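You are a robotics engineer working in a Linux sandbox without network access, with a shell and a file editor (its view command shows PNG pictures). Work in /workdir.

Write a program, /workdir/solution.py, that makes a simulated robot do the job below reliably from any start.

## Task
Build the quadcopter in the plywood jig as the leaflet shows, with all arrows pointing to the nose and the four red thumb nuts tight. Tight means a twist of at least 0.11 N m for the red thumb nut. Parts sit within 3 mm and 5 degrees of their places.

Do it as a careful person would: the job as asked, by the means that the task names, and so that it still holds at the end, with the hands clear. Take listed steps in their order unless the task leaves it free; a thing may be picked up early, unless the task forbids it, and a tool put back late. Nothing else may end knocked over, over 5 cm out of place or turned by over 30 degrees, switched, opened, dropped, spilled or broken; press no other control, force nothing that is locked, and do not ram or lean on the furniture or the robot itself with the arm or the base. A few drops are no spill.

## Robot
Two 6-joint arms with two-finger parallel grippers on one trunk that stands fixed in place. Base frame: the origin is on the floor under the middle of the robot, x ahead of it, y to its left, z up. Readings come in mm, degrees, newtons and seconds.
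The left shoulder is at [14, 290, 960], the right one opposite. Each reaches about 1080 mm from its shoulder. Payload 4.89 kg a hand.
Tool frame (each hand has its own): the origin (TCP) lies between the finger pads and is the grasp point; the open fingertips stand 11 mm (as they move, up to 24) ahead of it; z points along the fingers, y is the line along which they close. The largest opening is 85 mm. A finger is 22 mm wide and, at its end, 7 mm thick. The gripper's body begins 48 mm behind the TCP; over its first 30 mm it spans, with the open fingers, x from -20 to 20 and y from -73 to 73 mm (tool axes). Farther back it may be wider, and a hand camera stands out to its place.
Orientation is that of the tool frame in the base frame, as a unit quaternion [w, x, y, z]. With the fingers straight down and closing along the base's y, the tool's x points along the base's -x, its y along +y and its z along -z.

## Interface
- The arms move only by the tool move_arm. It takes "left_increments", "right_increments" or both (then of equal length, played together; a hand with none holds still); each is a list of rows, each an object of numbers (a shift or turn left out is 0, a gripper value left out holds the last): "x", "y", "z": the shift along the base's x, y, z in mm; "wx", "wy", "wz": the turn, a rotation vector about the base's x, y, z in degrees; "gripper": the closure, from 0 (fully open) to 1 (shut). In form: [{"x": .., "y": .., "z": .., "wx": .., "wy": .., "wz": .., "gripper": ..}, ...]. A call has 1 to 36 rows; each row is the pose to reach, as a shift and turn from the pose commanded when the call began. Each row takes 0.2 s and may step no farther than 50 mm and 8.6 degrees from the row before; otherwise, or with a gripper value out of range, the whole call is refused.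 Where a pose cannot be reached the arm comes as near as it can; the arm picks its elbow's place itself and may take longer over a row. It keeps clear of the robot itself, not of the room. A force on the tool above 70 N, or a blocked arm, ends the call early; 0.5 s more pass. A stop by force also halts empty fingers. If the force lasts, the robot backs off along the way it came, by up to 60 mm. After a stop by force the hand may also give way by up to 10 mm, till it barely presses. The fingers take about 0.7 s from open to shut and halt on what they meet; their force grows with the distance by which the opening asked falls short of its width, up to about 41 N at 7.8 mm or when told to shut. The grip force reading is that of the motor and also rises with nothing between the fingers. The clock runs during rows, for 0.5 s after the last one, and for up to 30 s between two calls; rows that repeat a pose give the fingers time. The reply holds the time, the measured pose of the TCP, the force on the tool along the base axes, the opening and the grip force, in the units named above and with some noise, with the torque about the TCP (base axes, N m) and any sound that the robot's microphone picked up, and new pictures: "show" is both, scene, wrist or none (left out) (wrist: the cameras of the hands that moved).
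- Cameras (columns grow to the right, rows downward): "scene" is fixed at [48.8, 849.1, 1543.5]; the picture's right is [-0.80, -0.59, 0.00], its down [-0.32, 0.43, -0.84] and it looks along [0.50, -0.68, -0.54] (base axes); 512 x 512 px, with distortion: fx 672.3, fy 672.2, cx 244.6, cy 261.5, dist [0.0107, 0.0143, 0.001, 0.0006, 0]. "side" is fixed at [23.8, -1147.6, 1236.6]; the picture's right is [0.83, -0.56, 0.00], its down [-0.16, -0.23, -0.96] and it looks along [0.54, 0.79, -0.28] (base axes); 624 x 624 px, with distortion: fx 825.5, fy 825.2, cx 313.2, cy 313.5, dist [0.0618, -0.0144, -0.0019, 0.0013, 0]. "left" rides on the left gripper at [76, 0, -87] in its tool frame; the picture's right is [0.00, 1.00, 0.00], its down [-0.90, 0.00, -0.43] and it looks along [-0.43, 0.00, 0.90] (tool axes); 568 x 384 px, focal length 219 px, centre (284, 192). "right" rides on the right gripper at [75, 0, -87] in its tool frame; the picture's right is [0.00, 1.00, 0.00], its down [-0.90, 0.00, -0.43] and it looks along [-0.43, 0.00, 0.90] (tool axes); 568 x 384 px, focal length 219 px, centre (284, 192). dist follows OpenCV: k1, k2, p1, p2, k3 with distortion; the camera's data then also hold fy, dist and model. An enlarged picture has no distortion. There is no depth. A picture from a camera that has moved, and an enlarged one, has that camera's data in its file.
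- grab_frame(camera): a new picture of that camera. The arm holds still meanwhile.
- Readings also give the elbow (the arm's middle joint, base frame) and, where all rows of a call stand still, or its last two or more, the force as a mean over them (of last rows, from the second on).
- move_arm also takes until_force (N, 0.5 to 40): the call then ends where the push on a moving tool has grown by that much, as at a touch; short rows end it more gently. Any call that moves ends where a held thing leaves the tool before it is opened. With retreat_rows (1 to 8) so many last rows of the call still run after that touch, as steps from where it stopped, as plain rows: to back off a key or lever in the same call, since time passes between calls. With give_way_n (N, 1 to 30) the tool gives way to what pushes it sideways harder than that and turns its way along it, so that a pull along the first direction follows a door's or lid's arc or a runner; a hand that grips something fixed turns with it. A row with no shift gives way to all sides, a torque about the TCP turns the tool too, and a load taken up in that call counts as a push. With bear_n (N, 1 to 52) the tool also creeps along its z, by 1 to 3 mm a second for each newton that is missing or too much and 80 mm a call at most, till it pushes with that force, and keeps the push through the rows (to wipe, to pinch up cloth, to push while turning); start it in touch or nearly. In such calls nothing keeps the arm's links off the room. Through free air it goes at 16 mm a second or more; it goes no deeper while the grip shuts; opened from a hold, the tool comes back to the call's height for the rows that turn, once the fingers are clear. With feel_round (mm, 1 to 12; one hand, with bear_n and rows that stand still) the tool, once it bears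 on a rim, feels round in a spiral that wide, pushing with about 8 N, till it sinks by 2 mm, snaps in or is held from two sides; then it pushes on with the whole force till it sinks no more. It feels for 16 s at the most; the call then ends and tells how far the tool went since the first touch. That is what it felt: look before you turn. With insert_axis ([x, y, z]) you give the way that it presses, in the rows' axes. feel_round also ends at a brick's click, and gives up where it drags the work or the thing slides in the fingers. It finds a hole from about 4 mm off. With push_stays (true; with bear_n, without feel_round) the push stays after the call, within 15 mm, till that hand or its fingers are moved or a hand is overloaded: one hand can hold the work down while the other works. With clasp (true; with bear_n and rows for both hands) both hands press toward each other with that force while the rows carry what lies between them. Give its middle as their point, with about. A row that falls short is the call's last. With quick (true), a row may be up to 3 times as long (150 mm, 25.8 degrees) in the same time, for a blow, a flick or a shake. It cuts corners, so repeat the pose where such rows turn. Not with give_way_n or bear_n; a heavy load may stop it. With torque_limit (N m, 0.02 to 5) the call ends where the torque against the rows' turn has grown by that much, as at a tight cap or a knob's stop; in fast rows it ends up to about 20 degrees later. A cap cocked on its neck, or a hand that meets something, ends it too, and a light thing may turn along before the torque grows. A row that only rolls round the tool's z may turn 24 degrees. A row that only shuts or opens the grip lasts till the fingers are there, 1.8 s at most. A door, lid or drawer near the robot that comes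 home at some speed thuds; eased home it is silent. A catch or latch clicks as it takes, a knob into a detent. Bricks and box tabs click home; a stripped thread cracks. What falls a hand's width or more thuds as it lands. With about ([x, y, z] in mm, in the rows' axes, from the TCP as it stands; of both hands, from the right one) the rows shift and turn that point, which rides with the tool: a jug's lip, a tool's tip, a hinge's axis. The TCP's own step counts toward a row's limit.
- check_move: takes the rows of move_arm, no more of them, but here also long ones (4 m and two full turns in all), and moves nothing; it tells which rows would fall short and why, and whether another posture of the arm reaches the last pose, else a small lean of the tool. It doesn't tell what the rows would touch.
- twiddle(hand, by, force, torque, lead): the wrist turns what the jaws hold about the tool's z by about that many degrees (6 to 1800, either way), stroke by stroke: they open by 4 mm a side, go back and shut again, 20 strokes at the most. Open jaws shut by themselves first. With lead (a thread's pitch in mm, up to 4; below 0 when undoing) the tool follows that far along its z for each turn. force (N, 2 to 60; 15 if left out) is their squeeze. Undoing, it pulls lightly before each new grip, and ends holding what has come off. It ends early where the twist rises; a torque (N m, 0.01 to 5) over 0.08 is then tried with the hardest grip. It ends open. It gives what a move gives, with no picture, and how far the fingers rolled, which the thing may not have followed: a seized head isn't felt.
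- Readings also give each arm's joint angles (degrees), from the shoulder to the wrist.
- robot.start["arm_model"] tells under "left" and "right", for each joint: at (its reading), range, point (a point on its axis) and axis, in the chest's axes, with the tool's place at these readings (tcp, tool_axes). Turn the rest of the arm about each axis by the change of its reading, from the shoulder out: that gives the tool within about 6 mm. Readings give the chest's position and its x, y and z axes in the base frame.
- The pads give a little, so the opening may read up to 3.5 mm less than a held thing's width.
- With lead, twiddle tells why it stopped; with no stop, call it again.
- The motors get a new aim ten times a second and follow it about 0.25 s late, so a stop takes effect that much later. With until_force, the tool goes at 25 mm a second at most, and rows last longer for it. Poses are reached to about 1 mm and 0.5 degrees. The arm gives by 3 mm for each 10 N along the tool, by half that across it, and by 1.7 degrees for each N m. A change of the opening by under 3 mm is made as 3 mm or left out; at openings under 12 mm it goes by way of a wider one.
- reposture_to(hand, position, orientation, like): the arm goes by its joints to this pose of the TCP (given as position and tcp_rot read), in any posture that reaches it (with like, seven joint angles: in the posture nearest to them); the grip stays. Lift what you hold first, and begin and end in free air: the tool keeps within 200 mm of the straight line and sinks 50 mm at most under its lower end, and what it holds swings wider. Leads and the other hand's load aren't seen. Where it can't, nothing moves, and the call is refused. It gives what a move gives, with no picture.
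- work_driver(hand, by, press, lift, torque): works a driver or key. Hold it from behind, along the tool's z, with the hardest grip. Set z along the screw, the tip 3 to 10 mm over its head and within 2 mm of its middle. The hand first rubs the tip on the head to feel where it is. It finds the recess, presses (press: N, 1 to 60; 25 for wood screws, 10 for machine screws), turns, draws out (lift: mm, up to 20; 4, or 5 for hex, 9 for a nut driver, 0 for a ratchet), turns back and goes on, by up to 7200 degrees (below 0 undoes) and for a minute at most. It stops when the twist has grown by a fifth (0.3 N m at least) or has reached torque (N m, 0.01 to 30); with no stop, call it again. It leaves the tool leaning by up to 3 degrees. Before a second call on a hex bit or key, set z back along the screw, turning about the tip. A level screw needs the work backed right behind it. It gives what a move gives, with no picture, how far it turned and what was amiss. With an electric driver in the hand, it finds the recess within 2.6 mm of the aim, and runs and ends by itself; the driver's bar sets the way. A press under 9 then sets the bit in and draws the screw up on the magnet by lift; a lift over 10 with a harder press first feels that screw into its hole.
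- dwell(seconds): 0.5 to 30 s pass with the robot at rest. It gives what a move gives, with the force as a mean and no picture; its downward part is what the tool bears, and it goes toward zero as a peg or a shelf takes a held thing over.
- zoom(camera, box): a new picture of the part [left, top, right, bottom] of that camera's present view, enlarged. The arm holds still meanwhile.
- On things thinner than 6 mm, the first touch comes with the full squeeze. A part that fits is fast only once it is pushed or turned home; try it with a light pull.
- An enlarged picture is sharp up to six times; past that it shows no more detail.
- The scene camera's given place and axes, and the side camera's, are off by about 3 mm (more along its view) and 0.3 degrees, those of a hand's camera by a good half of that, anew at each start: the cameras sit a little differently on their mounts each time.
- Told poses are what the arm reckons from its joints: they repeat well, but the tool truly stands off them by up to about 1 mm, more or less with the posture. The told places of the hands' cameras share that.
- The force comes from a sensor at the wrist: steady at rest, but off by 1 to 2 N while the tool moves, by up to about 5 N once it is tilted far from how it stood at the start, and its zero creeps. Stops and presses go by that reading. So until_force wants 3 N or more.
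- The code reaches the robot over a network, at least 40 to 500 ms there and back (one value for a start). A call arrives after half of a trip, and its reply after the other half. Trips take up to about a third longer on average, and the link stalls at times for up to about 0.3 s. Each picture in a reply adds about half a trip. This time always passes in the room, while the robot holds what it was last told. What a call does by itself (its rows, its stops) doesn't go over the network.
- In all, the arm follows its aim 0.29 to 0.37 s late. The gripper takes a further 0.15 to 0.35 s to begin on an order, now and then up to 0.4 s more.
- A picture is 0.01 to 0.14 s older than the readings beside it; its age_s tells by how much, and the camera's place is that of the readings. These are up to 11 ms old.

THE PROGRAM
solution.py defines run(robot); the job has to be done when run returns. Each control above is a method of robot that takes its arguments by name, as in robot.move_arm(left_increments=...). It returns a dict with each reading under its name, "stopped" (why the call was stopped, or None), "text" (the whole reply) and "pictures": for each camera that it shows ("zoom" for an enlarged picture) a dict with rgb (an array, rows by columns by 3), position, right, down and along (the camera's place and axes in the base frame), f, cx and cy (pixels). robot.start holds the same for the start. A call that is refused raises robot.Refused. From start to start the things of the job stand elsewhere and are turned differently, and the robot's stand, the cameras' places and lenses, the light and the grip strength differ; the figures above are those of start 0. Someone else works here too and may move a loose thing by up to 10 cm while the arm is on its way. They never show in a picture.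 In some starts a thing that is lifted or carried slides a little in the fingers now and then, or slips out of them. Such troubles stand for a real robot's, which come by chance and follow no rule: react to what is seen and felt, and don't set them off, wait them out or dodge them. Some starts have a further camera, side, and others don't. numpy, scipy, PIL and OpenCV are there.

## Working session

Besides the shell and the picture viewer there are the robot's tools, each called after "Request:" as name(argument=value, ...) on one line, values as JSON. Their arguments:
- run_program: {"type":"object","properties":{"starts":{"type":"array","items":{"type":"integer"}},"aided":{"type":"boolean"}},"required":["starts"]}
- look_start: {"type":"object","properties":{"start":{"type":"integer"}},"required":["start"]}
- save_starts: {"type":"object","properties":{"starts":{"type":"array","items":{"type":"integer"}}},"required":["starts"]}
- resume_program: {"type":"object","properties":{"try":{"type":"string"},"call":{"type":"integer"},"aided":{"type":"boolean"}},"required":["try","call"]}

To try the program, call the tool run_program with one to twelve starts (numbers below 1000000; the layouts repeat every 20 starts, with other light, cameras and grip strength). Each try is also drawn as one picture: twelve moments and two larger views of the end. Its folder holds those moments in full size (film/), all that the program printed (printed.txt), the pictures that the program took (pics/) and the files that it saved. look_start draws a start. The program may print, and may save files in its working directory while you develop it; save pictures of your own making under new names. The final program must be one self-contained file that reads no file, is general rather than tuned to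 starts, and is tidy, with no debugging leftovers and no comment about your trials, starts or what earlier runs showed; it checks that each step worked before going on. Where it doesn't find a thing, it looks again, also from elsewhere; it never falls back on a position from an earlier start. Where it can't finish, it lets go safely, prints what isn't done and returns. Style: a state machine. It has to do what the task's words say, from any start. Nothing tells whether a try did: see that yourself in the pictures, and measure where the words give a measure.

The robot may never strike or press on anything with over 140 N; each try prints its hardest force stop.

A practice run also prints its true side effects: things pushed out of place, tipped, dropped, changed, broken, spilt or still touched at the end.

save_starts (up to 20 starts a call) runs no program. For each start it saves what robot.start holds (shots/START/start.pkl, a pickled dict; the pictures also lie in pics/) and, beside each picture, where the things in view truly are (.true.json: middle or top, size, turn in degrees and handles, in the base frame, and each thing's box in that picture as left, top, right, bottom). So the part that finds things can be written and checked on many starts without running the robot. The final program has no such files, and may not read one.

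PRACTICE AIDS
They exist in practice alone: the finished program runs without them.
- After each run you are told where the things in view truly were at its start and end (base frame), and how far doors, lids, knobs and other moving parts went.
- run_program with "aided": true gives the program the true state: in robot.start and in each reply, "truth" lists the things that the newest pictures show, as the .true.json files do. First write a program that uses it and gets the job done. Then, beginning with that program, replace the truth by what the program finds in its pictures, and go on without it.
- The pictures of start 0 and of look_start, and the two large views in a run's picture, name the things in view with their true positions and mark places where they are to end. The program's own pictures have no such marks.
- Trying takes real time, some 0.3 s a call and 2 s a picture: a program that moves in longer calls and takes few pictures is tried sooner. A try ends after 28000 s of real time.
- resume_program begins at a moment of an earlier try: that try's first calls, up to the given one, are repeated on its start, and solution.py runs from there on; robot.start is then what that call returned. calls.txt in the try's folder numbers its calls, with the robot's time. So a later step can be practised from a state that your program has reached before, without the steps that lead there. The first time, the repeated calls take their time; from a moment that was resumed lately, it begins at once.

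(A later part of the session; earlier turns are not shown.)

```bash
cd /workdir; cat src/10_geometry.py src/20_shapes.py src/30_models.py
```

```text
"""Build the quadcopter in its jig.

Lengths are in mm and angles in degrees.  A pose is a 4x4 matrix.  Each part has its own
frame: origin on its underside, x toward the nose (for an arm: toward the motor), z up.
"""
import functools
import itertools
from collections import Counter, namedtuple

import cv2
import numpy as np
from scipy.spatial.transform import Rotation

# ---------------------------------------------------------------- poses

UP = np.array([0.0, 0.0, 1.0])


def shift(x=0.0, y=0.0, z=0.0):
    pose = np.eye(4)
    pose[:3, 3] = x, y, z
    return pose


def turn(x=0.0, y=0.0, z=0.0):
    """The pose that turns by the rotation vector (x, y, z)."""
    pose = np.eye(4)
    pose[:3, :3] = Rotation.from_rotvec([x, y, z], degrees=True).as_matrix()
    return pose


def level_pose(x, y, z, yaw):
    return shift(x, y, z) @ turn(z=yaw)


def inverse(pose):
    return np.linalg.inv(pose)


def apply(pose, points):
    return np.asarray(points, float) @ pose[:3, :3].T + pose[:3, 3]


def place(pose):
    return pose[:3, 3]


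def rotation_vector(pose):
    return Rotation.from_matrix(pose[:3, :3]).as_rotvec(degrees=True)


def nudged(pose, step):
    """The pose shifted by step[:3] and turned about its own origin by step[3:]."""
    result = turn(*step[3:]) @ pose
    result[:3, 3] = place(pose) + step[:3]
    return result


def difference(pose, origin):
    """The step for which nudged(origin, step) is pose."""
    return np.r_[place(pose) - place(origin), rotation_vector(pose @ inverse(origin))]


def heading(pose):
    return np.degrees(np.arctan2(pose[1, 0], pose[0, 0]))


def lean(pose):
    """The angle between the pose's z and the vertical."""
    return np.degrees(np.arccos(np.clip(pose[2, 2], -1, 1)))


def wrap(angle):
    return (angle + 180) % 360 - 180


def unit(vectors):
    vectors = np.asarray(vectors, float)
    return vectors / np.maximum(np.linalg.norm(vectors, axis=-1, keepdims=True), 1e-9)


def norm(vector):
    return float(np.linalg.norm(vector))

# ---------------------------------------------------------------- shapes

COLOUR = {name: np.array(rgb, float) for name, rgb in {
    "black": (25, 26, 30), "grey": (95, 95, 102), "white": (200, 200, 200),
    "ground": (140, 140, 110), "wood": (165, 130, 85), "orange": (205, 95, 30),
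    "blue": (35, 80, 165), "yellow": (200, 165, 30), "gold": (175, 130, 35),
    "purple": (75, 35, 115), "green": (25, 100, 45), "red": (165, 25, 25),
    "bench": (120, 150, 130), "paper": (190, 160, 170)}.items()}

Edges = namedtuple("Edges", "points tangents walls contrast slants")
# From where an edge counts: a range of the sine of the angle at which its wall shows.
ALWAYS, WALL_HIDDEN, WALL_IN_VIEW = (-1.0, 1.0), (-1.0, 0.1), (0.3, 1.0)


def arc(x, y, radius, start=0, end=360):
    angles = np.radians(np.linspace(start, end, max(4, int(abs(end - start) / 12))))
    return [(x + radius * np.cos(a), y + radius * np.sin(a)) for a in angles]


def rectangle(x0, x1, y0, y1):
    return [(x1, y0), (x1, y1), (x0, y1), (x0, y0), (x1, y0)]


def rounded(x, y, radius):
    """A rectangle about the origin with half sides x and y and round corners."""
    a, b = x - radius, y - radius
    return mirrored(arc(a, b, radius, 0, 90) + arc(-a, b, radius, 90, 180))


def arrow(tail, neck, tip, shaft, head):
    return mirrored([(tip, 0), (neck, head), (neck, shaft), (tail, shaft)])


def mirrored(left_half):
    """A closed outline from its left half, which runs from the nose to the tail."""
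    return left_half + [(x, -y) for x, y in reversed(left_half)] + left_half[:1]


def corners(x, y):
    return [(x, y), (-x, y), (-x, -y), (x, -y)]


def outline(path, z, inner, outer, wall=0.0, step=1.5, slants=ALWAYS):
    """Edge samples along a path at height z with the colour `inner` to its left.

    `outer` may name several colours.  With the same colour on both sides, any step in colour
    counts.  `wall` is how far the inner colour runs down the side, for silhouettes.
    """
    path = np.array(path, float)
    legs = np.diff(path, axis=0)
    lengths = np.linalg.norm(legs, axis=1)
    path, legs, lengths = path[:-1][lengths > 1e-6], legs[lengths > 1e-6], lengths[lengths > 1e-6]
    ends = np.cumsum(lengths)
    count = max(int(round(ends[-1] / step)), 2 if len(legs) == 1 else 12)
    along = (np.arange(count) + 0.5) * ends[-1] / count
    leg = np.searchsorted(ends, along)
    tangents = unit(legs[leg])
    points = path[leg] + tangents * (along - ends[leg] + lengths[leg])[:, None]
    contrast = unit(sum(unit(COLOUR[inner] - COLOUR[name]) for name in outer.split()))
    return Edges(np.c_[points, np.full(count, z)], np.c_[tangents, np.zeros(count)], np.full(count, float(wall)),
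                 np.tile(contrast, (count, 1)), np.tile(slants, (count, 1)))


def hole(x, y, radius, z, around, within, wall=0.0):
    return outline(arc(x, y, radius, 360, 0), z, around, within, wall, step=1.0)


def flanks(left_path, z, inner, outer, wall=0.0):
    """An open outline on the left side, running tailward, and its mirror image."""
    right_path = [(x, -y) for x, y in reversed(left_path)]
    return joined([outline(path, z, inner, outer, wall) for path in (left_path, right_path)])


def moved(edges, pose):
    return edges._replace(points=apply(pose, edges.points), tangents=edges.tangents @ pose[:3, :3].T)


def joined(pieces):
    return Edges(*(np.concatenate(column) for column in zip(*pieces)))


def spots(xs, ys, z):
    """A grid of points at height z, mirrored to both sides."""
    return np.array([(x, side * y, z) for x in xs for y in ys for side in (1, -1)], float)


def ring_spots(x, radius, z):
    return np.array([(a, b, z) for a, b in arc(x, 0, radius)[::3]])


def block(x0, x1, y0, y1, z0, z1):
    return [[x0, y0, z0], [x1, y1, z1]]


def column(x, y, radius, z0, z1):
    return block(x - radius, x + radius, y - radius, y + radius, z0, z1)


def drum(x, y, radius, z0, z1):
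    """Two crossed blocks that enclose an upright cylinder more closely than one."""
    return [block(x - a, x + a, y - b, y + b, z0, z1) for a, b in itertools.permutations((radius, 0.71 * radius))]


def hidden(eye, points, bodies):
    """Which points a body hides from the eye.  A body is (pose, blocks)."""
    result = np.zeros(len(points), bool)
    for pose, blocks in bodies:
        local = inverse(pose)
        start = apply(local, eye)
        rays = apply(local, points) - start
        rays[np.abs(rays) < 1e-9] = 1e-9
        crossings = (np.asarray(blocks)[:, :, None, :] - start) / rays
        enter, leave = crossings.min(1).max(2), crossings.max(1).min(2)
        short_of_point = 1 - 0.5 / np.linalg.norm(rays, axis=1)
        result |= ((enter < leave) & (enter < short_of_point) & (leave > 0)).any(0)
    return result

# ---------------------------------------------------------------- the gripper

WIDE_OPEN, FINGER_WIDTH = 85.0, 22.0
FINGERS_DOWN = turn(y=180)
# The camera, the box opposite it and the wrist, in the tool frame.
HAND_BLOCKS = [block(38, 98, -14, 14, -125, -80), block(-57, -38, -23, 23, -140, -77), block(-62, 62, -62, 62, -305, -185)]


def fingertip_lead(opening):
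    """How far the fingertips stand ahead of the TCP."""
    return np.sqrt(57.5 ** 2 - (opening / 2 - 5.5) ** 2) - 33.1


def gripper_blocks(opening, margin=0.0):
    """The palm, the fingers and their linkage in the tool frame."""
    tip, inner = fingertip_lead(opening), opening / 2
    blocks = [block(-38, 38, -38, 38, -190, -75), block(-20, 20, -20, 20, -75, -48)]
    for x, near, far, z0, z1 in ((11, inner, inner + 7.5, tip - 38, tip),
                                 (9, inner + 6, inner + 14, tip - 38, tip - 17),
                                 (13.5, inner + 1, inner + 27, tip - 55, tip - 36),
                                 (20, min(inner, 14), max(inner + 31, 62), -90, tip - 46)):
        blocks += [block(-x, x, near, far, z0, z1), block(-x, x, -far, -near, z0, z1)]
    return np.array(blocks, float) + np.array([[-margin], [margin]])


def open_gripper_edges():
    """Straight edges of the open pads and of the palm, as the hand's camera sees them."""
    dark_on_left = [((-10.39, -42.44, -24.77), (-11.11, -42.79, 4.53)), ((-6.18, -42.82, 11.96), (5.15, -42.68, 11.63)),
                    ((9.53, -43.66, 10.26), (9.10, -50.05, 10.92)), ((11.14, -44.10, 5.29), (11.15, -44.10, -24.85)),
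                    ((10.91, -49.39, -24.60), (11.15, -49.21, 5.19)), ((10.77, -7.81, -48.20), (10.85, -14.85, -48.25)),
                    ((10.65, -0.53, -50.09), (10.66, -6.84, -48.41)), ((10.36, -15.38, -48.60), (10.05, -15.46, -50.10))]
    lines = np.array(dark_on_left)
    lines = np.concatenate([lines, lines[:, ::-1] * [1, -1, 1]])
    starts, legs = lines[:, :1], lines[:, 1:] - lines[:, :1]
    points = (starts + legs * np.linspace(0.04, 0.96, 12)[:, None]).reshape(-1, 3)
    return Edges(points, np.repeat(unit(legs[:, 0]), 12, axis=0), np.zeros(len(points)),
                 np.tile(unit([-1, -1, -1]), (len(points), 1)), np.tile(ALWAYS, (len(points), 1)))


# ---------------------------------------------------------------- the jig and the parts

# edges: for measuring.  blocks: the room it takes.  looks: (colour, points) pairs for finding
# it, where "-colour" means any other colour.
Model = namedtuple("Model", "edges blocks looks round", defaults=[False])

STUDS, POSTS, RINGS = corners(32, 32), corners(15.25, 15.25), corners(106.07, 106.07)
STUD_TOP, POST_TOP, PIN_TOP = 49.0, 32.5, 17.5
POD_X, TRANSMITTER_X = 63.0, -61.0
BOARD_THICKNESS, RAIL_TOP = 12.0, 8.0
PLATE_THICKNESS, BEAM_THICKNESS, DECK_THICKNESS = 2.5, 6.0, 2.0
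ESC_HEIGHT, SPACER_HEIGHT, NUT_HEIGHT = 11.0, 30.0, 12.0

JIG = Model(
    joined([outline(arc(x, y, 20.85), 0, "orange" if x > 0 else "blue", "wood", step=3) for x, y in RINGS]
           + [outline(arc(x, y, 17.97), 0, "wood", "orange" if x > 0 else "blue", step=3) for x, y in RINGS]
           + [outline(arrow(90, 106.5, 121, 4, 11.6), 0, "black", "wood")]),
    [block(-128, 128, -128, 128, -BOARD_THICKNESS, 0), block(-78, 78, -17, 17, 0, RAIL_TOP),
     block(78.3, 85.3, -14, 14, 0, 14), block(-85.3, -78.3, -14, 14, 0, 14),
     block(58, 73, 18.3, 25.3, 0, 14), block(58, 73, -25.3, -18.3, 0, 14),
     block(-73, -58, 23.3, 30.3, 0, 14), block(-73, -58, -30.3, -23.3, 0, 14)],
    [("white", spots(range(-72, 73, 12), (0, 12), RAIL_TOP)), ("wood", spots(range(-45, 46, 15), (28, 40), 0)),
     ("wood", spots((-120, -95, 95), (25, 45), 0)), ("black", spots((96, 103, 109, 112), (1.5,), 0)),
     ("-wood", spots((-140, 140), (0, 40, 80), -BOARD_THICKNESS))])


def eared_edges(left_nose, z):
    """The outline that the stud plate and the deck share, but for the nose."""
    ears = [flanks([(x + 7.9, 26)] + arc(x, 32, 7.9, 0, 180) + [(x - 7.9, 26)], z, "black", "ground", z) for x in (32, -32)]
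    sides = [flanks(path, z, "black", "ground", z) for path in (
        [(77.9, 0)] + left_nose, [(21, 22.9), (-21, 22.9)], [(-43, 22.9)] + arc(-73.9, 18.9, 4, 90, 180) + [(-77.9, 0)])]
    return ears + sides


def eared_blocks(z):
    return [block(-78, 78, -23, 23, 0, z), block(24, 40, -40, 40, 0, z), block(-40, -24, -40, 40, 0, z)]


BESIDE_EARS = np.r_[spots((-70, -50, -12, 0, 12, 50, 70), (29,), 1), spots((-84, 84), (0, 12), 1)]

PLATE = Model(
    joined(eared_edges(arc(73.9, 13.9, 4, 0, 90) + [(52, 17.9), (46, 22.9), (43, 22.9)], PLATE_THICKNESS)
           + [outline(arrow(32.9, 39.4, 47.5, 2.3, 6), PLATE_THICKNESS, "white", "black", step=1)]),
    eared_blocks(PLATE_THICKNESS) + [column(x, y, 2, 0, STUD_TOP) for x, y in STUDS]
    + [column(x, y, 1.5, 0, POST_TOP) for x, y in POSTS]
    + [column(x, y, 1.5, 0, PIN_TOP) for x, y in ((POD_X, 13), (POD_X, -13), (TRANSMITTER_X, 10), (TRANSMITTER_X, -10))],
    [("black", spots((-72, -50, -30, -5, 5, 25, 56, 72), (3, 13), 2)), ("black", spots((-32, 32), (26, 36), 2)),
     ("white", spots((36, 40, 42), (0.5,), 2.5)), ("-black", BESIDE_EARS)])

DECK = Model(
    joined(eared_edges(arc(73.9, 18.9, 4, 0, 90) + [(43, 22.9)], DECK_THICKNESS)
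           + [hole(x, y, 2.3, DECK_THICKNESS, "black", "ground", DECK_THICKNESS) for x, y in STUDS]
           + [outline(rectangle(-54.8, 54.8, -17.8, 17.8), 4.6, "grey", "black", step=3)]),
    eared_blocks(DECK_THICKNESS) + [block(-55, 55, -18, 18, 0, 5)],
    [("black", spots((-73, -61, 61, 73), (4, 16), 2)), ("black", spots((-32, 32), (25, 37), 2)),
     ("grey", spots(range(-48, 49, 16), (3, 13), 5)), ("-black", BESIDE_EARS)])


def motor_arm(colour):
    """An arm's origin is where the middle of the quadcopter will be."""
    top = BEAM_THICKNESS - 0.2
    sides = [flanks(path, top, "black", "ground", top) for path in (
        [(102, 6.55), (90.5, 6.8)], [(72, 7.1), (50, 7.5), (18, 7.3)], [(14.55, 4.5), (14.55, 0)])]
    holes = [hole(21.57, 0, 1.85, top, "black", "ground", top), hole(45.25, 0, 2.2, top, "black", "ground", top)]
    bands = [outline(rectangle(x, x + 15.5, -7.2, 7.2), 7.6, colour, "black", slants=WALL_HIDDEN) for x in (73.45, 103.45)]
    plug = outline(rectangle(57.2, 65.1, -4.6, 4.6), 8.15, "yellow", "black", step=1, slants=WALL_HIDDEN)
    return Model(
        joined(sides + holes + bands + [plug, outline(arc(150, 0, 16), 25.5, colour, "grey", step=4, slants=WALL_HIDDEN)]),
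        [block(14.5, 135, -7.5, 7.5, 0, top), block(57, 119, -7.2, 7.2, 0, 8), *drum(150, 0, 16.5, -10.5, 26),
         column(150, 0, 3, 26, 40)],
        [(colour, spots((77, 85, 107, 115), (3.5,), 7.5)), (colour, ring_spots(150, 14, 25.5)),
         ("black", spots((19, 29, 37, 52), (3.5,), top)), ("yellow", spots((61,), (1,), 8.2)),
         ("-black", np.r_[spots((20, 40, 60, 96), (14,), top), spots((7,), (2,), top)])])


ESC = Model(
    joined([outline(arrow(-9, -0.9, 9, 2.7, 7.5), 9.5, "black", "gold", step=1)]
           + [outline(arc(x, y, 3.35), 10.4, "blue", "gold", 0.8, step=1) for x, y in POSTS]
           + [hole(x, y, 1.8, 10.4, "blue", "black") for x, y in POSTS]),
    [block(-21, 21, -21, 21, 0, 10.5), block(-31, -21, -10, 10, 0, 10)],
    [("gold", np.r_[spots((-9, 0, 9), (11, 18), 10), spots((13, 18), (3, 8), 10)]),
     ("black", spots((-7, -3, 1, 4), (0.5,), 10)), ("-gold", spots((-15.25, 15.25), (15.25,), 10)),
     ("black", spots((-26,), (2, 6), 8)), ("-gold", np.r_[spots((-12, 12), (29,), 5), spots((29,), (4, 14), 5)])])

FLIGHT_CONTROLLER = Model(
    joined([outline(arrow(-4.6, 1.45, 8.7, 2.1, 5.2), 7.5, "white", "black", step=1)]
           + [hole(x, y, 1.8, 8.3, "blue", "black") for x, y in POSTS]
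           + [outline(rectangle(-11.3, 11.3, y, y + 4.5), 8.15, "white", "purple", 3.7) for y in (15, -19.5)]),
    [block(-19.5, 19.5, -19.5, 19.5, 0, 8.5)],
    [("purple", np.r_[spots((13,), (1, 7), 4.5), spots((-10, -17), (8.5,), 4.5), spots((-9, 9), (12.5,), 4.5)]),
     ("white", spots((-8, 0, 8), (17.2,), 8)), ("white", spots((-2, 1, 3), (0.3,), 7.5)),
     ("-purple", spots((-15,), (1, 2), 7.5)), ("-purple", np.r_[spots((-12, 12), (26,), 4), spots((-26, 26), (8,), 4)])])

POD = Model(
    joined([flanks([(10, 8.95), (-10, 8.95)], 24.6, "black", "yellow"),
            flanks([(11, 10)] + rounded(11, 17.5, 3.5)[:14] + [(-11, 10)], 24.4, "yellow", "ground", 24.4)]
           + [hole(0, y, 1.9, 24.5, "yellow", "black") for y in (13, -13)]),
    [block(-11, 11, -17.5, 17.5, 0, 24.5), block(11, 22, -7, 7, 8, 23)],
    [("yellow", spots((-7, -4, 4, 7), (11.5, 15), 24.5)), ("-yellow", spots((-8, 0, 8), (2, 6), 24.5)),
     ("black", spots((15, 18), (1, 3), 20)), ("-black", np.r_[spots((-17,), (2,), 20), spots((-17,), (2,), 0)])])

TRANSMITTER = Model(
    joined([outline(rounded(14, 15.95, 3), 10.85, "green", "ground black", 11.15, slants=(-0.5, 1))]
           + [hole(0, y, 1.93, 11.05, "green", "black") for y in (10, -10)]
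           + [outline([(x + 0.5 * way, -14 * way), (x + 0.5 * way, 14 * way)], 13.2, "green", "black", step=3, slants=WALL_IN_VIEW)
              for x in (-12, -9, -6, 6, 9, 12) for way in (1, -1)]
           + [outline([(12.5 * way, -14 * way), (12.5 * way, 14 * way)], 13.2, "green", "ground black", slants=(-1, -0.62))
              for way in (1, -1)]),
    [block(-14, 14, -16, 16, 0, 11.5), block(-36, -14, -3, 3, 4, 22), block(-49, -34, -6, 6, 16, 31)],
    [("green", spots((-10, -6, 6, 10), (4, 12), 11.4)), ("black", spots((-44, -40), (0, 2), 26)),
     ("-green", np.r_[spots((-8, 8), (25,), 6), spots((23,), (3, 11), 6)])])

SPACER = Model(
    joined([hole(0, 0, 2.26, SPACER_HEIGHT, "white", "black"),
            outline(arc(0, 0, 5.95), SPACER_HEIGHT, "grey", "grey", step=1),
            outline(arc(0, 0, 5.95), 0.1, "grey", "grey", step=1, slants=WALL_IN_VIEW)]),
    [column(0, 0, 6, 0, SPACER_HEIGHT)],
    [("steel", ring_spots(0, 4.3, SPACER_HEIGHT)), ("pit", spots((0,), (0,), SPACER_HEIGHT)),
     ("-steel", ring_spots(0, 11, SPACER_HEIGHT)), ("-black", ring_spots(0, 11, SPACER_HEIGHT))], round=True)

NUT = Model(
    joined([hole(0, 0, 2.7, NUT_HEIGHT - 0.1, "red", "black"),
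            outline(arc(0, 0, 7.8), NUT_HEIGHT - 0.5, "red", "ground black", 8.2, step=1)]),
    [column(0, 0, 8, 0, NUT_HEIGHT)],
    [("red", ring_spots(0, 5.2, NUT_HEIGHT)), ("-red", ring_spots(0, 15, NUT_HEIGHT / 2)),
     ("pit", spots((0,), (0,), NUT_HEIGHT))], round=True)

MODELS = {"stud plate": PLATE, "orange arm": motor_arm("orange"), "blue arm": motor_arm("blue"),
          "speed controller": ESC, "flight controller": FLIGHT_CONTROLLER, "video transmitter": TRANSMITTER,
          "camera pod": POD, "spacer": SPACER, "battery deck": DECK, "thumb nut": NUT}
# These may lie on a tray, a ledge or a slant: their usual height over the bench.
LONG_PARTS = {"stud plate": 13, "orange arm": 16, "blue arm": 16, "battery deck": 14}
NEARLY_SYMMETRIC = {"stud plate", "flight controller", "camera pod"}

# The leaflet leans behind the jig.  Its origin is the middle of its foot, with x down the sheet.
LEAFLET = Model(
    joined([outline([(0, -212), (0, 212)], 0, "paper", "bench", step=6),
            outline([(0, 212), (-200, 212)], 0, "paper", "bench", step=3)]),
    [block(-305, 0, -214, 214, -200, 2)], [])
# In the jig's frame: the bench, the wall behind it and the test rig to the left.
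FURNITURE = [block(-350, 205, -700, 455, -60, -BOARD_THICKNESS), block(-600, -345, -700, 700, -60, 600),
             block(-345, -100, -700, -385, -60, 110)]

# ---------------------------------------------------------------- the leaflet's steps


class Seat:
    """Where a part belongs, in the stud plate's frame, and how far above that it meets what guides it."""

    def __init__(self, kind, x, y, z, guide_top, yaw=0.0):
        self.kind, self.pose, self.rise = kind, level_pose(x, y, z, yaw), guide_top - z


BEAM_TOP = PLATE_THICKNESS + BEAM_THICKNESS
DECK_LEVEL = BEAM_TOP + SPACER_HEIGHT
STEPS = [
    [Seat("stud plate", 0, 0, 0, 6.0)],
    [Seat("orange arm" if x > 0 else "blue arm", 0, 0, PLATE_THICKNESS, STUD_TOP, np.degrees(np.arctan2(y, x)))
     for x, y in STUDS],
    [Seat("speed controller", 0, 0, BEAM_TOP, POST_TOP)],
    [Seat("flight controller", 0, 0, BEAM_TOP + ESC_HEIGHT, POST_TOP)],
    [Seat("video transmitter", TRANSMITTER_X, 0, PLATE_THICKNESS, PIN_TOP),
     Seat("camera pod", POD_X, 0, PLATE_THICKNESS, PIN_TOP)],
    [Seat("spacer", x, y, BEAM_TOP, STUD_TOP) for x, y in STUDS],
    [Seat("battery deck", 0, 0, DECK_LEVEL, STUD_TOP)],
    [Seat("thumb nut", x, y, DECK_LEVEL + DECK_THICKNESS, STUD_TOP) for x, y in STUDS]]
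SEATS = [seat for step in STEPS for seat in step]
COUNTS = Counter(seat.kind for seat in SEATS)
```

```bash
cd /workdir; cat src/40_vision.py src/45_finding.py
```

```text
# ---------------------------------------------------------------- pictures

CAMERA = shift(75.0, 0.0, -87.2) @ turn(y=-25.46) @ turn(z=90)
PICTURE_SIZE = np.array([568, 384])
FOCAL = 219.4

Fit = namedtuple("Fit", "pose support count")


class View:
    """A hand camera's picture.  `mount` is the camera's true pose in the tool frame."""

    def __init__(self, picture, mount=CAMERA, opening=None):
        u, _, vt = np.linalg.svd(np.array([picture["right"], picture["down"], picture["along"]]).T)
        told = shift(*picture["position"])
        told[:3, :3] = u @ vt
        self.tool = told @ inverse(CAMERA)
        self.camera = self.tool @ mount
        self.fingers = [] if opening is None else [(self.tool, gripper_blocks(opening, margin=1.5))]
        self.focal = picture["f"]
        self.centre = np.array([picture["cx"], picture["cy"]]) - 0.5
        self.rgb = np.asarray(picture["rgb"])
        self.smooth = cv2.GaussianBlur(self.rgb.astype(np.float32), (0, 0), 0.8)

    @property
    def eye(self):
        return place(self.camera)

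    def depth(self, points):
        return np.maximum((points - self.eye) @ self.camera[:3, 2], 1e-3)

    def project(self, points):
        local = (points - self.eye) @ self.camera[:3, :2]
        return self.centre + self.focal * local / self.depth(points)[..., None]

    def rays(self, pixels):
        flat = (np.asarray(pixels, float) - self.centre) / self.focal
        return flat @ self.camera[:3, :2].T + self.camera[:3, 2]

    def on_level(self, pixels, z):
        rays = self.rays(pixels)
        return self.eye + rays * ((z - self.eye[2]) / np.minimum(rays[..., 2:], -1e-3))

    def contains(self, pixels, margin=0):
        size = np.array(self.rgb.shape[1::-1])
        return ((pixels >= margin) & (pixels <= size - 1 - margin)).all(-1)

    def sees(self, points, bodies=(), margin=2):
        seen = self.contains(self.project(points), margin)
        if seen.any():
            seen[seen] = ~hidden(self.eye, points[seen], [*self.fingers, *bodies])
        return seen


def sample(image, pixels):
    pixels = np.clip(pixels, -10, 5000).astype(np.float32)
    return cv2.remap(image, pixels[..., 0], pixels[..., 1], cv2.INTER_LINEAR, borderMode=cv2.BORDER_REPLICATE)


def match_edges(view, edges, pose, reach, bodies):
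    """Look across each visible edge sample, up to `reach` mm, for its step in colour.

    Gives for each sample its place (part frame), the eye, the unit normal of the plane through
    the eye and the step found, and a weight: 0 where there was no step.
    """
    eye = apply(inverse(pose), view.eye)
    outward = np.cross(edges.tangents, UP)
    slant = (unit(eye - edges.points) * outward).sum(1)
    local = edges.points - np.outer(edges.walls * (slant > 0), UP)
    points = apply(pose, local)
    seen = view.sees(points, bodies, margin=4) & (edges.slants[:, 0] <= slant) & (slant <= edges.slants[:, 1])
    if not seen.any():
        return np.zeros((0, 3)), np.zeros((0, 3)), np.zeros((0, 3)), np.zeros(0)
    local, points = local[seen], points[seen]
    pixels = view.project(points)
    along = unit(view.project(points + 0.05 * edges.tangents[seen] @ pose[:3, :3].T) - pixels)
    across = np.c_[along[:, 1], -along[:, 0]]
    scale = view.focal / np.median(view.depth(points))
    span = max(reach * scale, 2.0)
    offsets = np.arange(-span - 1.5, span + 1.6, 0.5)
    lines = pixels[:, None] + offsets[:, None] * across[:, None]
    side = along[:, None] * min(0.3 * scale, 2.0)
    profile = sum(sample(view.smooth, lines + k * side) for k in (-1, 0, 1)) / 3
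    change, offsets, contrast = (profile[:, 4:] - profile[:, :-4]) / 2, offsets[2:-2], edges.contrast[seen, None]
    slope = np.where(contrast.any(2), (change * contrast).sum(2), np.linalg.norm(change, axis=2))
    before, here, after = slope[:, :-2], slope[:, 1:-1], slope[:, 2:]
    peaks = np.where((here >= before) & (here > after), np.maximum(here, 0), 0)
    best = np.argmax(np.sqrt(peaks) * np.exp(-0.5 * (offsets[1:-1] / span) ** 2), axis=1)
    row = np.arange(len(best))
    a, b, c = before[row, best], here[row, best], after[row, best]
    found = pixels + across * (offsets[1 + best] + 0.25 * (a - c) / np.minimum(a - 2 * b + c, -1e-6))[:, None]
    normals = unit(np.cross(view.rays(found), view.rays(found + along)))
    return local, np.tile(view.eye, (len(local), 1)), normals, np.clip((peaks[row, best] - 2.0) / 6.0, 0, 1)


def fit_pieces(pieces, pose, spread, reaches, expected=None, axes=np.eye(3)):
    """Refine a pose so that its edges lie on those in the views.

    A piece is (view, edges, the bodies that may hide them).  `spread` is how far the pose may
    be expected to lie from `expected`, along and about `axes`.  The fit's support is the share
    of the visible samples that found their edge.
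    """
    expected = pose if expected is None else expected
    frame = np.kron(np.eye(2), axes)
    stiffness = frame @ np.diag(1 / np.array(spread, float) ** 2) @ frame.T
    for reach in reaches:
        matches = [match_edges(view, edges, pose, reach, bodies) for view, edges, bodies in pieces]
        local, eyes, normals, weights = (np.concatenate(column) for column in zip(*matches))
        if len(local) < 8:
            return Fit(pose, 0.0, len(local))
        for _ in range(4):
            points = apply(pose, local)
            errors = ((points - eyes) * normals).sum(1)
            slopes = np.c_[normals, np.radians(np.cross(points - place(pose), normals))]
            trust = weights / (1 + (errors / (0.3 * reach)) ** 2) ** 2 / 0.4 ** 2
            step = np.linalg.solve(slopes.T @ (slopes * trust[:, None]) + stiffness,
                                   -slopes.T @ (trust * errors) - stiffness @ difference(pose, expected))
            pose = nudged(pose, step)
    return Fit(pose, float(np.mean((weights > 0.2) & (np.abs(errors) < 0.4))), len(local))


def fit_edges(edges, pose, views, spread, reaches, bodies=(), **prior):
    return fit_pieces([(view, edges, bodies) for view in views], pose, spread, reaches, **prior)


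def camera_mount(pictures):
    """The camera's pose on the hand from pictures of the open fingers, or None."""
    views, edges = [View(picture) for picture in pictures], open_gripper_edges()
    tool = views[0].tool
    fits = []
    for guess in sorted(itertools.product((0, -3, 3), repeat=3), key=norm):
        fits.append(fit_edges(edges, tool @ shift(*guess), views, spread=(3, 3, 3, 0.3, 0.3, 0.3),
                              reaches=(3, 2, 1, 0.6, 0.3, 0.2), expected=tool))
        if fits[-1].support > 0.93:
            break
    best = max(fits, key=lambda fit: fit.support)
    return inverse(best.pose) @ views[0].camera if best.support > 0.8 else None

# ---------------------------------------------------------------- finding things by their colours

BENCH_TINT = np.array([0.865, 1.0, 0.915])
# A colour's hue, that hue's tolerance and its least strength, with the bench as grey.
HUES = {"red": (0, 17, 0.7), "orange": (-45, 14, 0.6), "yellow": (-74, 15, 0.6), "gold": (-68, 16, 0.55),
        "green": (-142, 25, 0.5), "blue": (127, 22, 0.4), "purple": (55, 22, 0.35), "wood": (-38, 20, 0.22)}
UNSEEN = 0.3
BOARD_LEVEL = 752.0  # first guess at the height of the jig's board

Match = namedtuple("Match", "score pose")


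def ramp(values, zero, one):
    return np.clip((values - zero) / (one - zero), 0, 1).astype(np.float32)


def casts(red, blue):
    """Colour differences from the bench as pink against green, and warm against cool."""
    return 0.68 * red + 0.73 * blue, 0.73 * red - 0.68 * blue


class Colours:
    """For each pixel of a view, how well it shows each named colour (0 to 1)."""

    def __init__(self, view):
        self.view = view
        logs = np.log((view.smooth + 4) / self.bench_colour(view))
        self.red, self.blue = logs[..., 0] - logs[..., 1], logs[..., 2] - logs[..., 1]
        self.light = logs.max(2)
        self.maps = {}
        rows, columns = np.mgrid[2:view.rgb.shape[0]:4, 2:view.rgb.shape[1]:4]
        far = view.eye + 400 * view.rays(np.c_[columns.ravel(), rows.ravel()])
        free = ~hidden(view.eye, far, view.fingers).reshape(rows.shape)
        self.free = cv2.resize(free.astype(np.float32), view.rgb.shape[1::-1])

    @staticmethod
    def bench_colour(view):
        """The bench's colour in this picture, estimated where too little of it shows."""
        pixels = view.smooth[::5, ::5].reshape(-1, 3) + 4
        bright = pixels[pixels[:, 1] > 0.5 * np.percentile(pixels[:, 1], 85)]
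        pink, warm = casts(*np.log(bright / bright[:, 1:2] / BENCH_TINT).T[::2])
        likely = (np.abs(pink) < 0.12) & (np.abs(warm) < 0.17)
        if likely.sum() < 0.06 * len(pixels):
            return BENCH_TINT * np.median(bright[:, 1])
        return np.median(bright[likely & (pink < np.percentile(pink[likely], 8) + 0.06)], axis=0)

    def __getitem__(self, name):
        if name not in self.maps:
            self.maps[name] = 1 - self[name[1:]] if name.startswith("-") else self.classify(name)
        return self.maps[name]

    def classify(self, name):
        strength = np.hypot(self.red, self.blue)
        if name == "black":
            return ramp(self.light, -0.5, -0.85)
        if name == "pit":
            width = 2 * int(4 * self.view.focal / (self.view.eye[2] - BOARD_LEVEL)) + 1
            disc = cv2.getStructuringElement(cv2.MORPH_ELLIPSE, (width, width))
            depth = cv2.morphologyEx(self.light.astype(np.float32), cv2.MORPH_BLACKHAT, disc)
            return ramp(cv2.dilate(depth, np.ones((width // 3, width // 3))), 0.15, 0.5)
        if name in HUES:
            hue, tolerance, least = HUES[name]
            off_hue = np.abs(wrap(np.degrees(np.arctan2(self.blue, self.red)) - hue))
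            shade = ramp(strength, 0.9, 0.65) * self["-black"] if name == "wood" else ramp(self.light, -1.35, -1.1)
            return ramp(off_hue, 1.5 * tolerance, 0.8 * tolerance) * ramp(strength, 0.7 * least, 1.1 * least) * shade
        pink, warm = casts(self.red, self.blue)
        neutral = ramp(np.hypot(pink - 0.16, 0.45 * (warm - 0.07)), 0.13, 0.075)  # sun and shade change the warmth
        if name == "white":
            return neutral * ramp(self.light, -0.25, 0.05)
        return neutral * self["-black"] * (ramp(self.light, 0.35, 0.1) if name == "grey" else 1)


def plan_view(colours, name, xs, ys, z):
    """How well each cell of a level grid at height z shows a colour, in the given views."""
    points = np.stack(np.meshgrid(xs, ys, [z], indexing="ij"), -1)[:, :, 0]
    total, weight = np.full(points.shape[:2], 1e-3 * UNSEEN, np.float32), np.full(points.shape[:2], 1e-3, np.float32)
    for shades in colours:
        view = shades.view
        pixels = view.project(points)
        seen = sample(shades.free, pixels) * view.contains(pixels)
        blur = 0.35 * (xs[1] - xs[0]) * view.focal / max(view.eye[2] - z, 50)
        total += seen * sample(cv2.GaussianBlur(shades[name], (0, 0), blur), pixels)
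        weight += seen
    return total / weight


def match_looks(model, colours, low, high, z, cell):
    """For each cell between two corners, the best score and heading of an upright model there."""
    middle = np.r_[np.concatenate([points for _, points in model.looks])[:, :2].mean(0), 0].round()
    looks = [(name, points - middle) for name, points in model.looks]
    radius = max(np.hypot(points[:, 0], points[:, 1]).max() for _, points in looks)
    border = int(radius / cell) + 2
    size = np.maximum(np.ceil((np.asarray(high) - low) / cell).astype(int), 1)
    xs, ys = (low[k] + cell * np.arange(-border, size[k] + border) for k in (0, 1))
    levels = {(name, level) for name, points in looks for level in points[:, 2]}
    plans = {(name, level): plan_view(colours, name, xs, ys, z + level) for name, level in levels}
    yaws = [0] if model.round else np.linspace(0, 360, int(min(4.5 * radius / cell, 180)), endpoint=False)
    best, best_yaw = np.zeros(size, np.float32), np.zeros(size)
    for yaw in yaws:
        score = np.ones(size, np.float32)
        for name, points in looks:
            cells = np.rint(apply(turn(z=yaw), points)[:, :2] / cell).astype(int) + border
            score *= sum(plans[name, level][i:i + size[0], j:j + size[1]]
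                         for (i, j), level in zip(cells, points[:, 2])) / len(points)
        best_yaw[score > best] = yaw
        best = np.maximum(best, score)

    def pose_at(i, j):
        return level_pose(low[0] + cell * i, low[1] + cell * j, z, best_yaw[i, j]) @ shift(*-middle)

    return best ** (1 / len(looks)), pose_at, middle


def search(model, colours, low, high, z, most=1):
    """The best few places of a model, between two corners of the bench and about height z."""
    size = np.ptp(np.concatenate([points for _, points in model.looks])[:, 0])
    coarse = np.clip(size / 14, 1.0, 4.0)
    scores, pose_at, middle = match_looks(model, colours, np.asarray(low, float), high, z, coarse)
    matches = []
    for _ in range(most):
        i, j = np.unravel_index(np.argmax(scores), scores.shape)
        if scores[i, j] < 0.35:
            break
        centre = apply(pose_at(i, j), middle)[:2]
        cv2.circle(scores, (int(j), int(i)), int(max(12, size / 5) / coarse), 0, -1)
        fine, fine_pose_at, _ = match_looks(model, colours, centre - 1.5 * coarse, centre + 1.6 * coarse, z, coarse / 2.5)
        matches.append(Match(float(fine.max()), fine_pose_at(*np.unravel_index(np.argmax(fine), fine.shape))))
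    return sorted(matches, key=lambda match: -match.score)


def looks_score(model, pose, colours, bodies=()):
    """How well the views show the model's colours at this pose (0 to 1)."""
    score = 1.0
    for name, points in model.looks:
        points = apply(pose, points)
        total, count = 0.1 * UNSEEN, 0.1
        for shades in colours:
            seen = shades.view.sees(points, bodies)
            total += sample(shades[name], shades.view.project(points)[None])[0][seen].sum()
            count += seen.sum()
        score *= total / count
    return score ** (1 / len(model.looks))


def refine(kind, pose, colours):
    """Measure a loose part near a rough pose.  Gives a Match whose score joins edges and colours."""
    model, views = MODELS[kind], [shades.view for shades in colours]
    spread = (8, 8, 8, 5, 5, 4) if kind in LONG_PARTS else (3, 3, 0.3, 0.1, 0.1, 6)
    matches = []
    for angle, lead_in in itertools.product((0, 180) if kind in NEARLY_SYMMETRIC else (0,), ((), (6, 4, 3))):
        fit = fit_edges(model.edges, pose @ turn(z=angle), views, spread, (*lead_in, 2, 1.5, 1, 0.6, 0.4))
        shown = np.any([view.sees(apply(fit.pose, model.edges.points)) for view in views], axis=0).mean()
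        matches.append(Match(float(looks_score(model, fit.pose, colours) * np.sqrt(fit.support * shown)), fit.pose))
    return max(matches, key=lambda match: match.score)


def track_held(model, view, held):
    """Measure a part between the fingers, where it may have slid or swung since it lay at `held`.

    Gives a Fit in the tool frame, and whether the part has moved.
    """
    pads = apply(inverse(held), [0, 0, 15])
    edges, expected = moved(model.edges, shift(*-pads)), view.tool @ held @ shift(*pads)
    across = view.tool[:3, 1]
    ahead = unit(np.cross(across, UP))
    axes = np.c_[ahead, across, np.cross(ahead, across)]

    def fit_from(x, z, pitch, spread):
        guess = nudged(expected, np.r_[axes @ [x, 0, z], pitch * across])
        return fit_edges(edges, guess, [view], spread, (1.5, 1, 0.6, 0.4, 0.3), expected=expected, axes=axes)

    guesses = itertools.product((0, -3, 3), (0, -3, 3, -6), (0, -6, 6, -12, 12))
    fit = max((fit_from(*guess, (1.5, 0.15, 4, 0.2, 6, 0.3)) for guess in guesses), key=lambda fit: fit.support * fit.count)
    step = np.abs(difference(fit.pose, expected).reshape(2, 3) @ axes)
    has_moved = step[0, 0] > 0.7 or step[0, 2] > 1.0 or step[1, 1] > 1.5
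    if not has_moved:
        fit = fit_from(0, 0, 0, (0.6, 0.15, 0.3, 0.2, 1.0, 0.3))
    return fit._replace(pose=inverse(view.tool) @ fit.pose @ shift(*-pads)), has_moved


def measure_on_guides(model, view, seated, rise, bodies):
    """Measure a part that should lie in its seat but may have stuck higher up."""
    return max((fit_edges(model.edges, shift(z=height) @ seated, [view], (0.4, 0.4, 3, 2, 2, 1), (1.5, 1, 0.6, 0.4), bodies)
                for height in np.arange(0, rise + 3, 2.5)),
               key=lambda fit: fit.support - 0.1 * (fit.pose[2, 3] > seated[2, 3] + 2))
```

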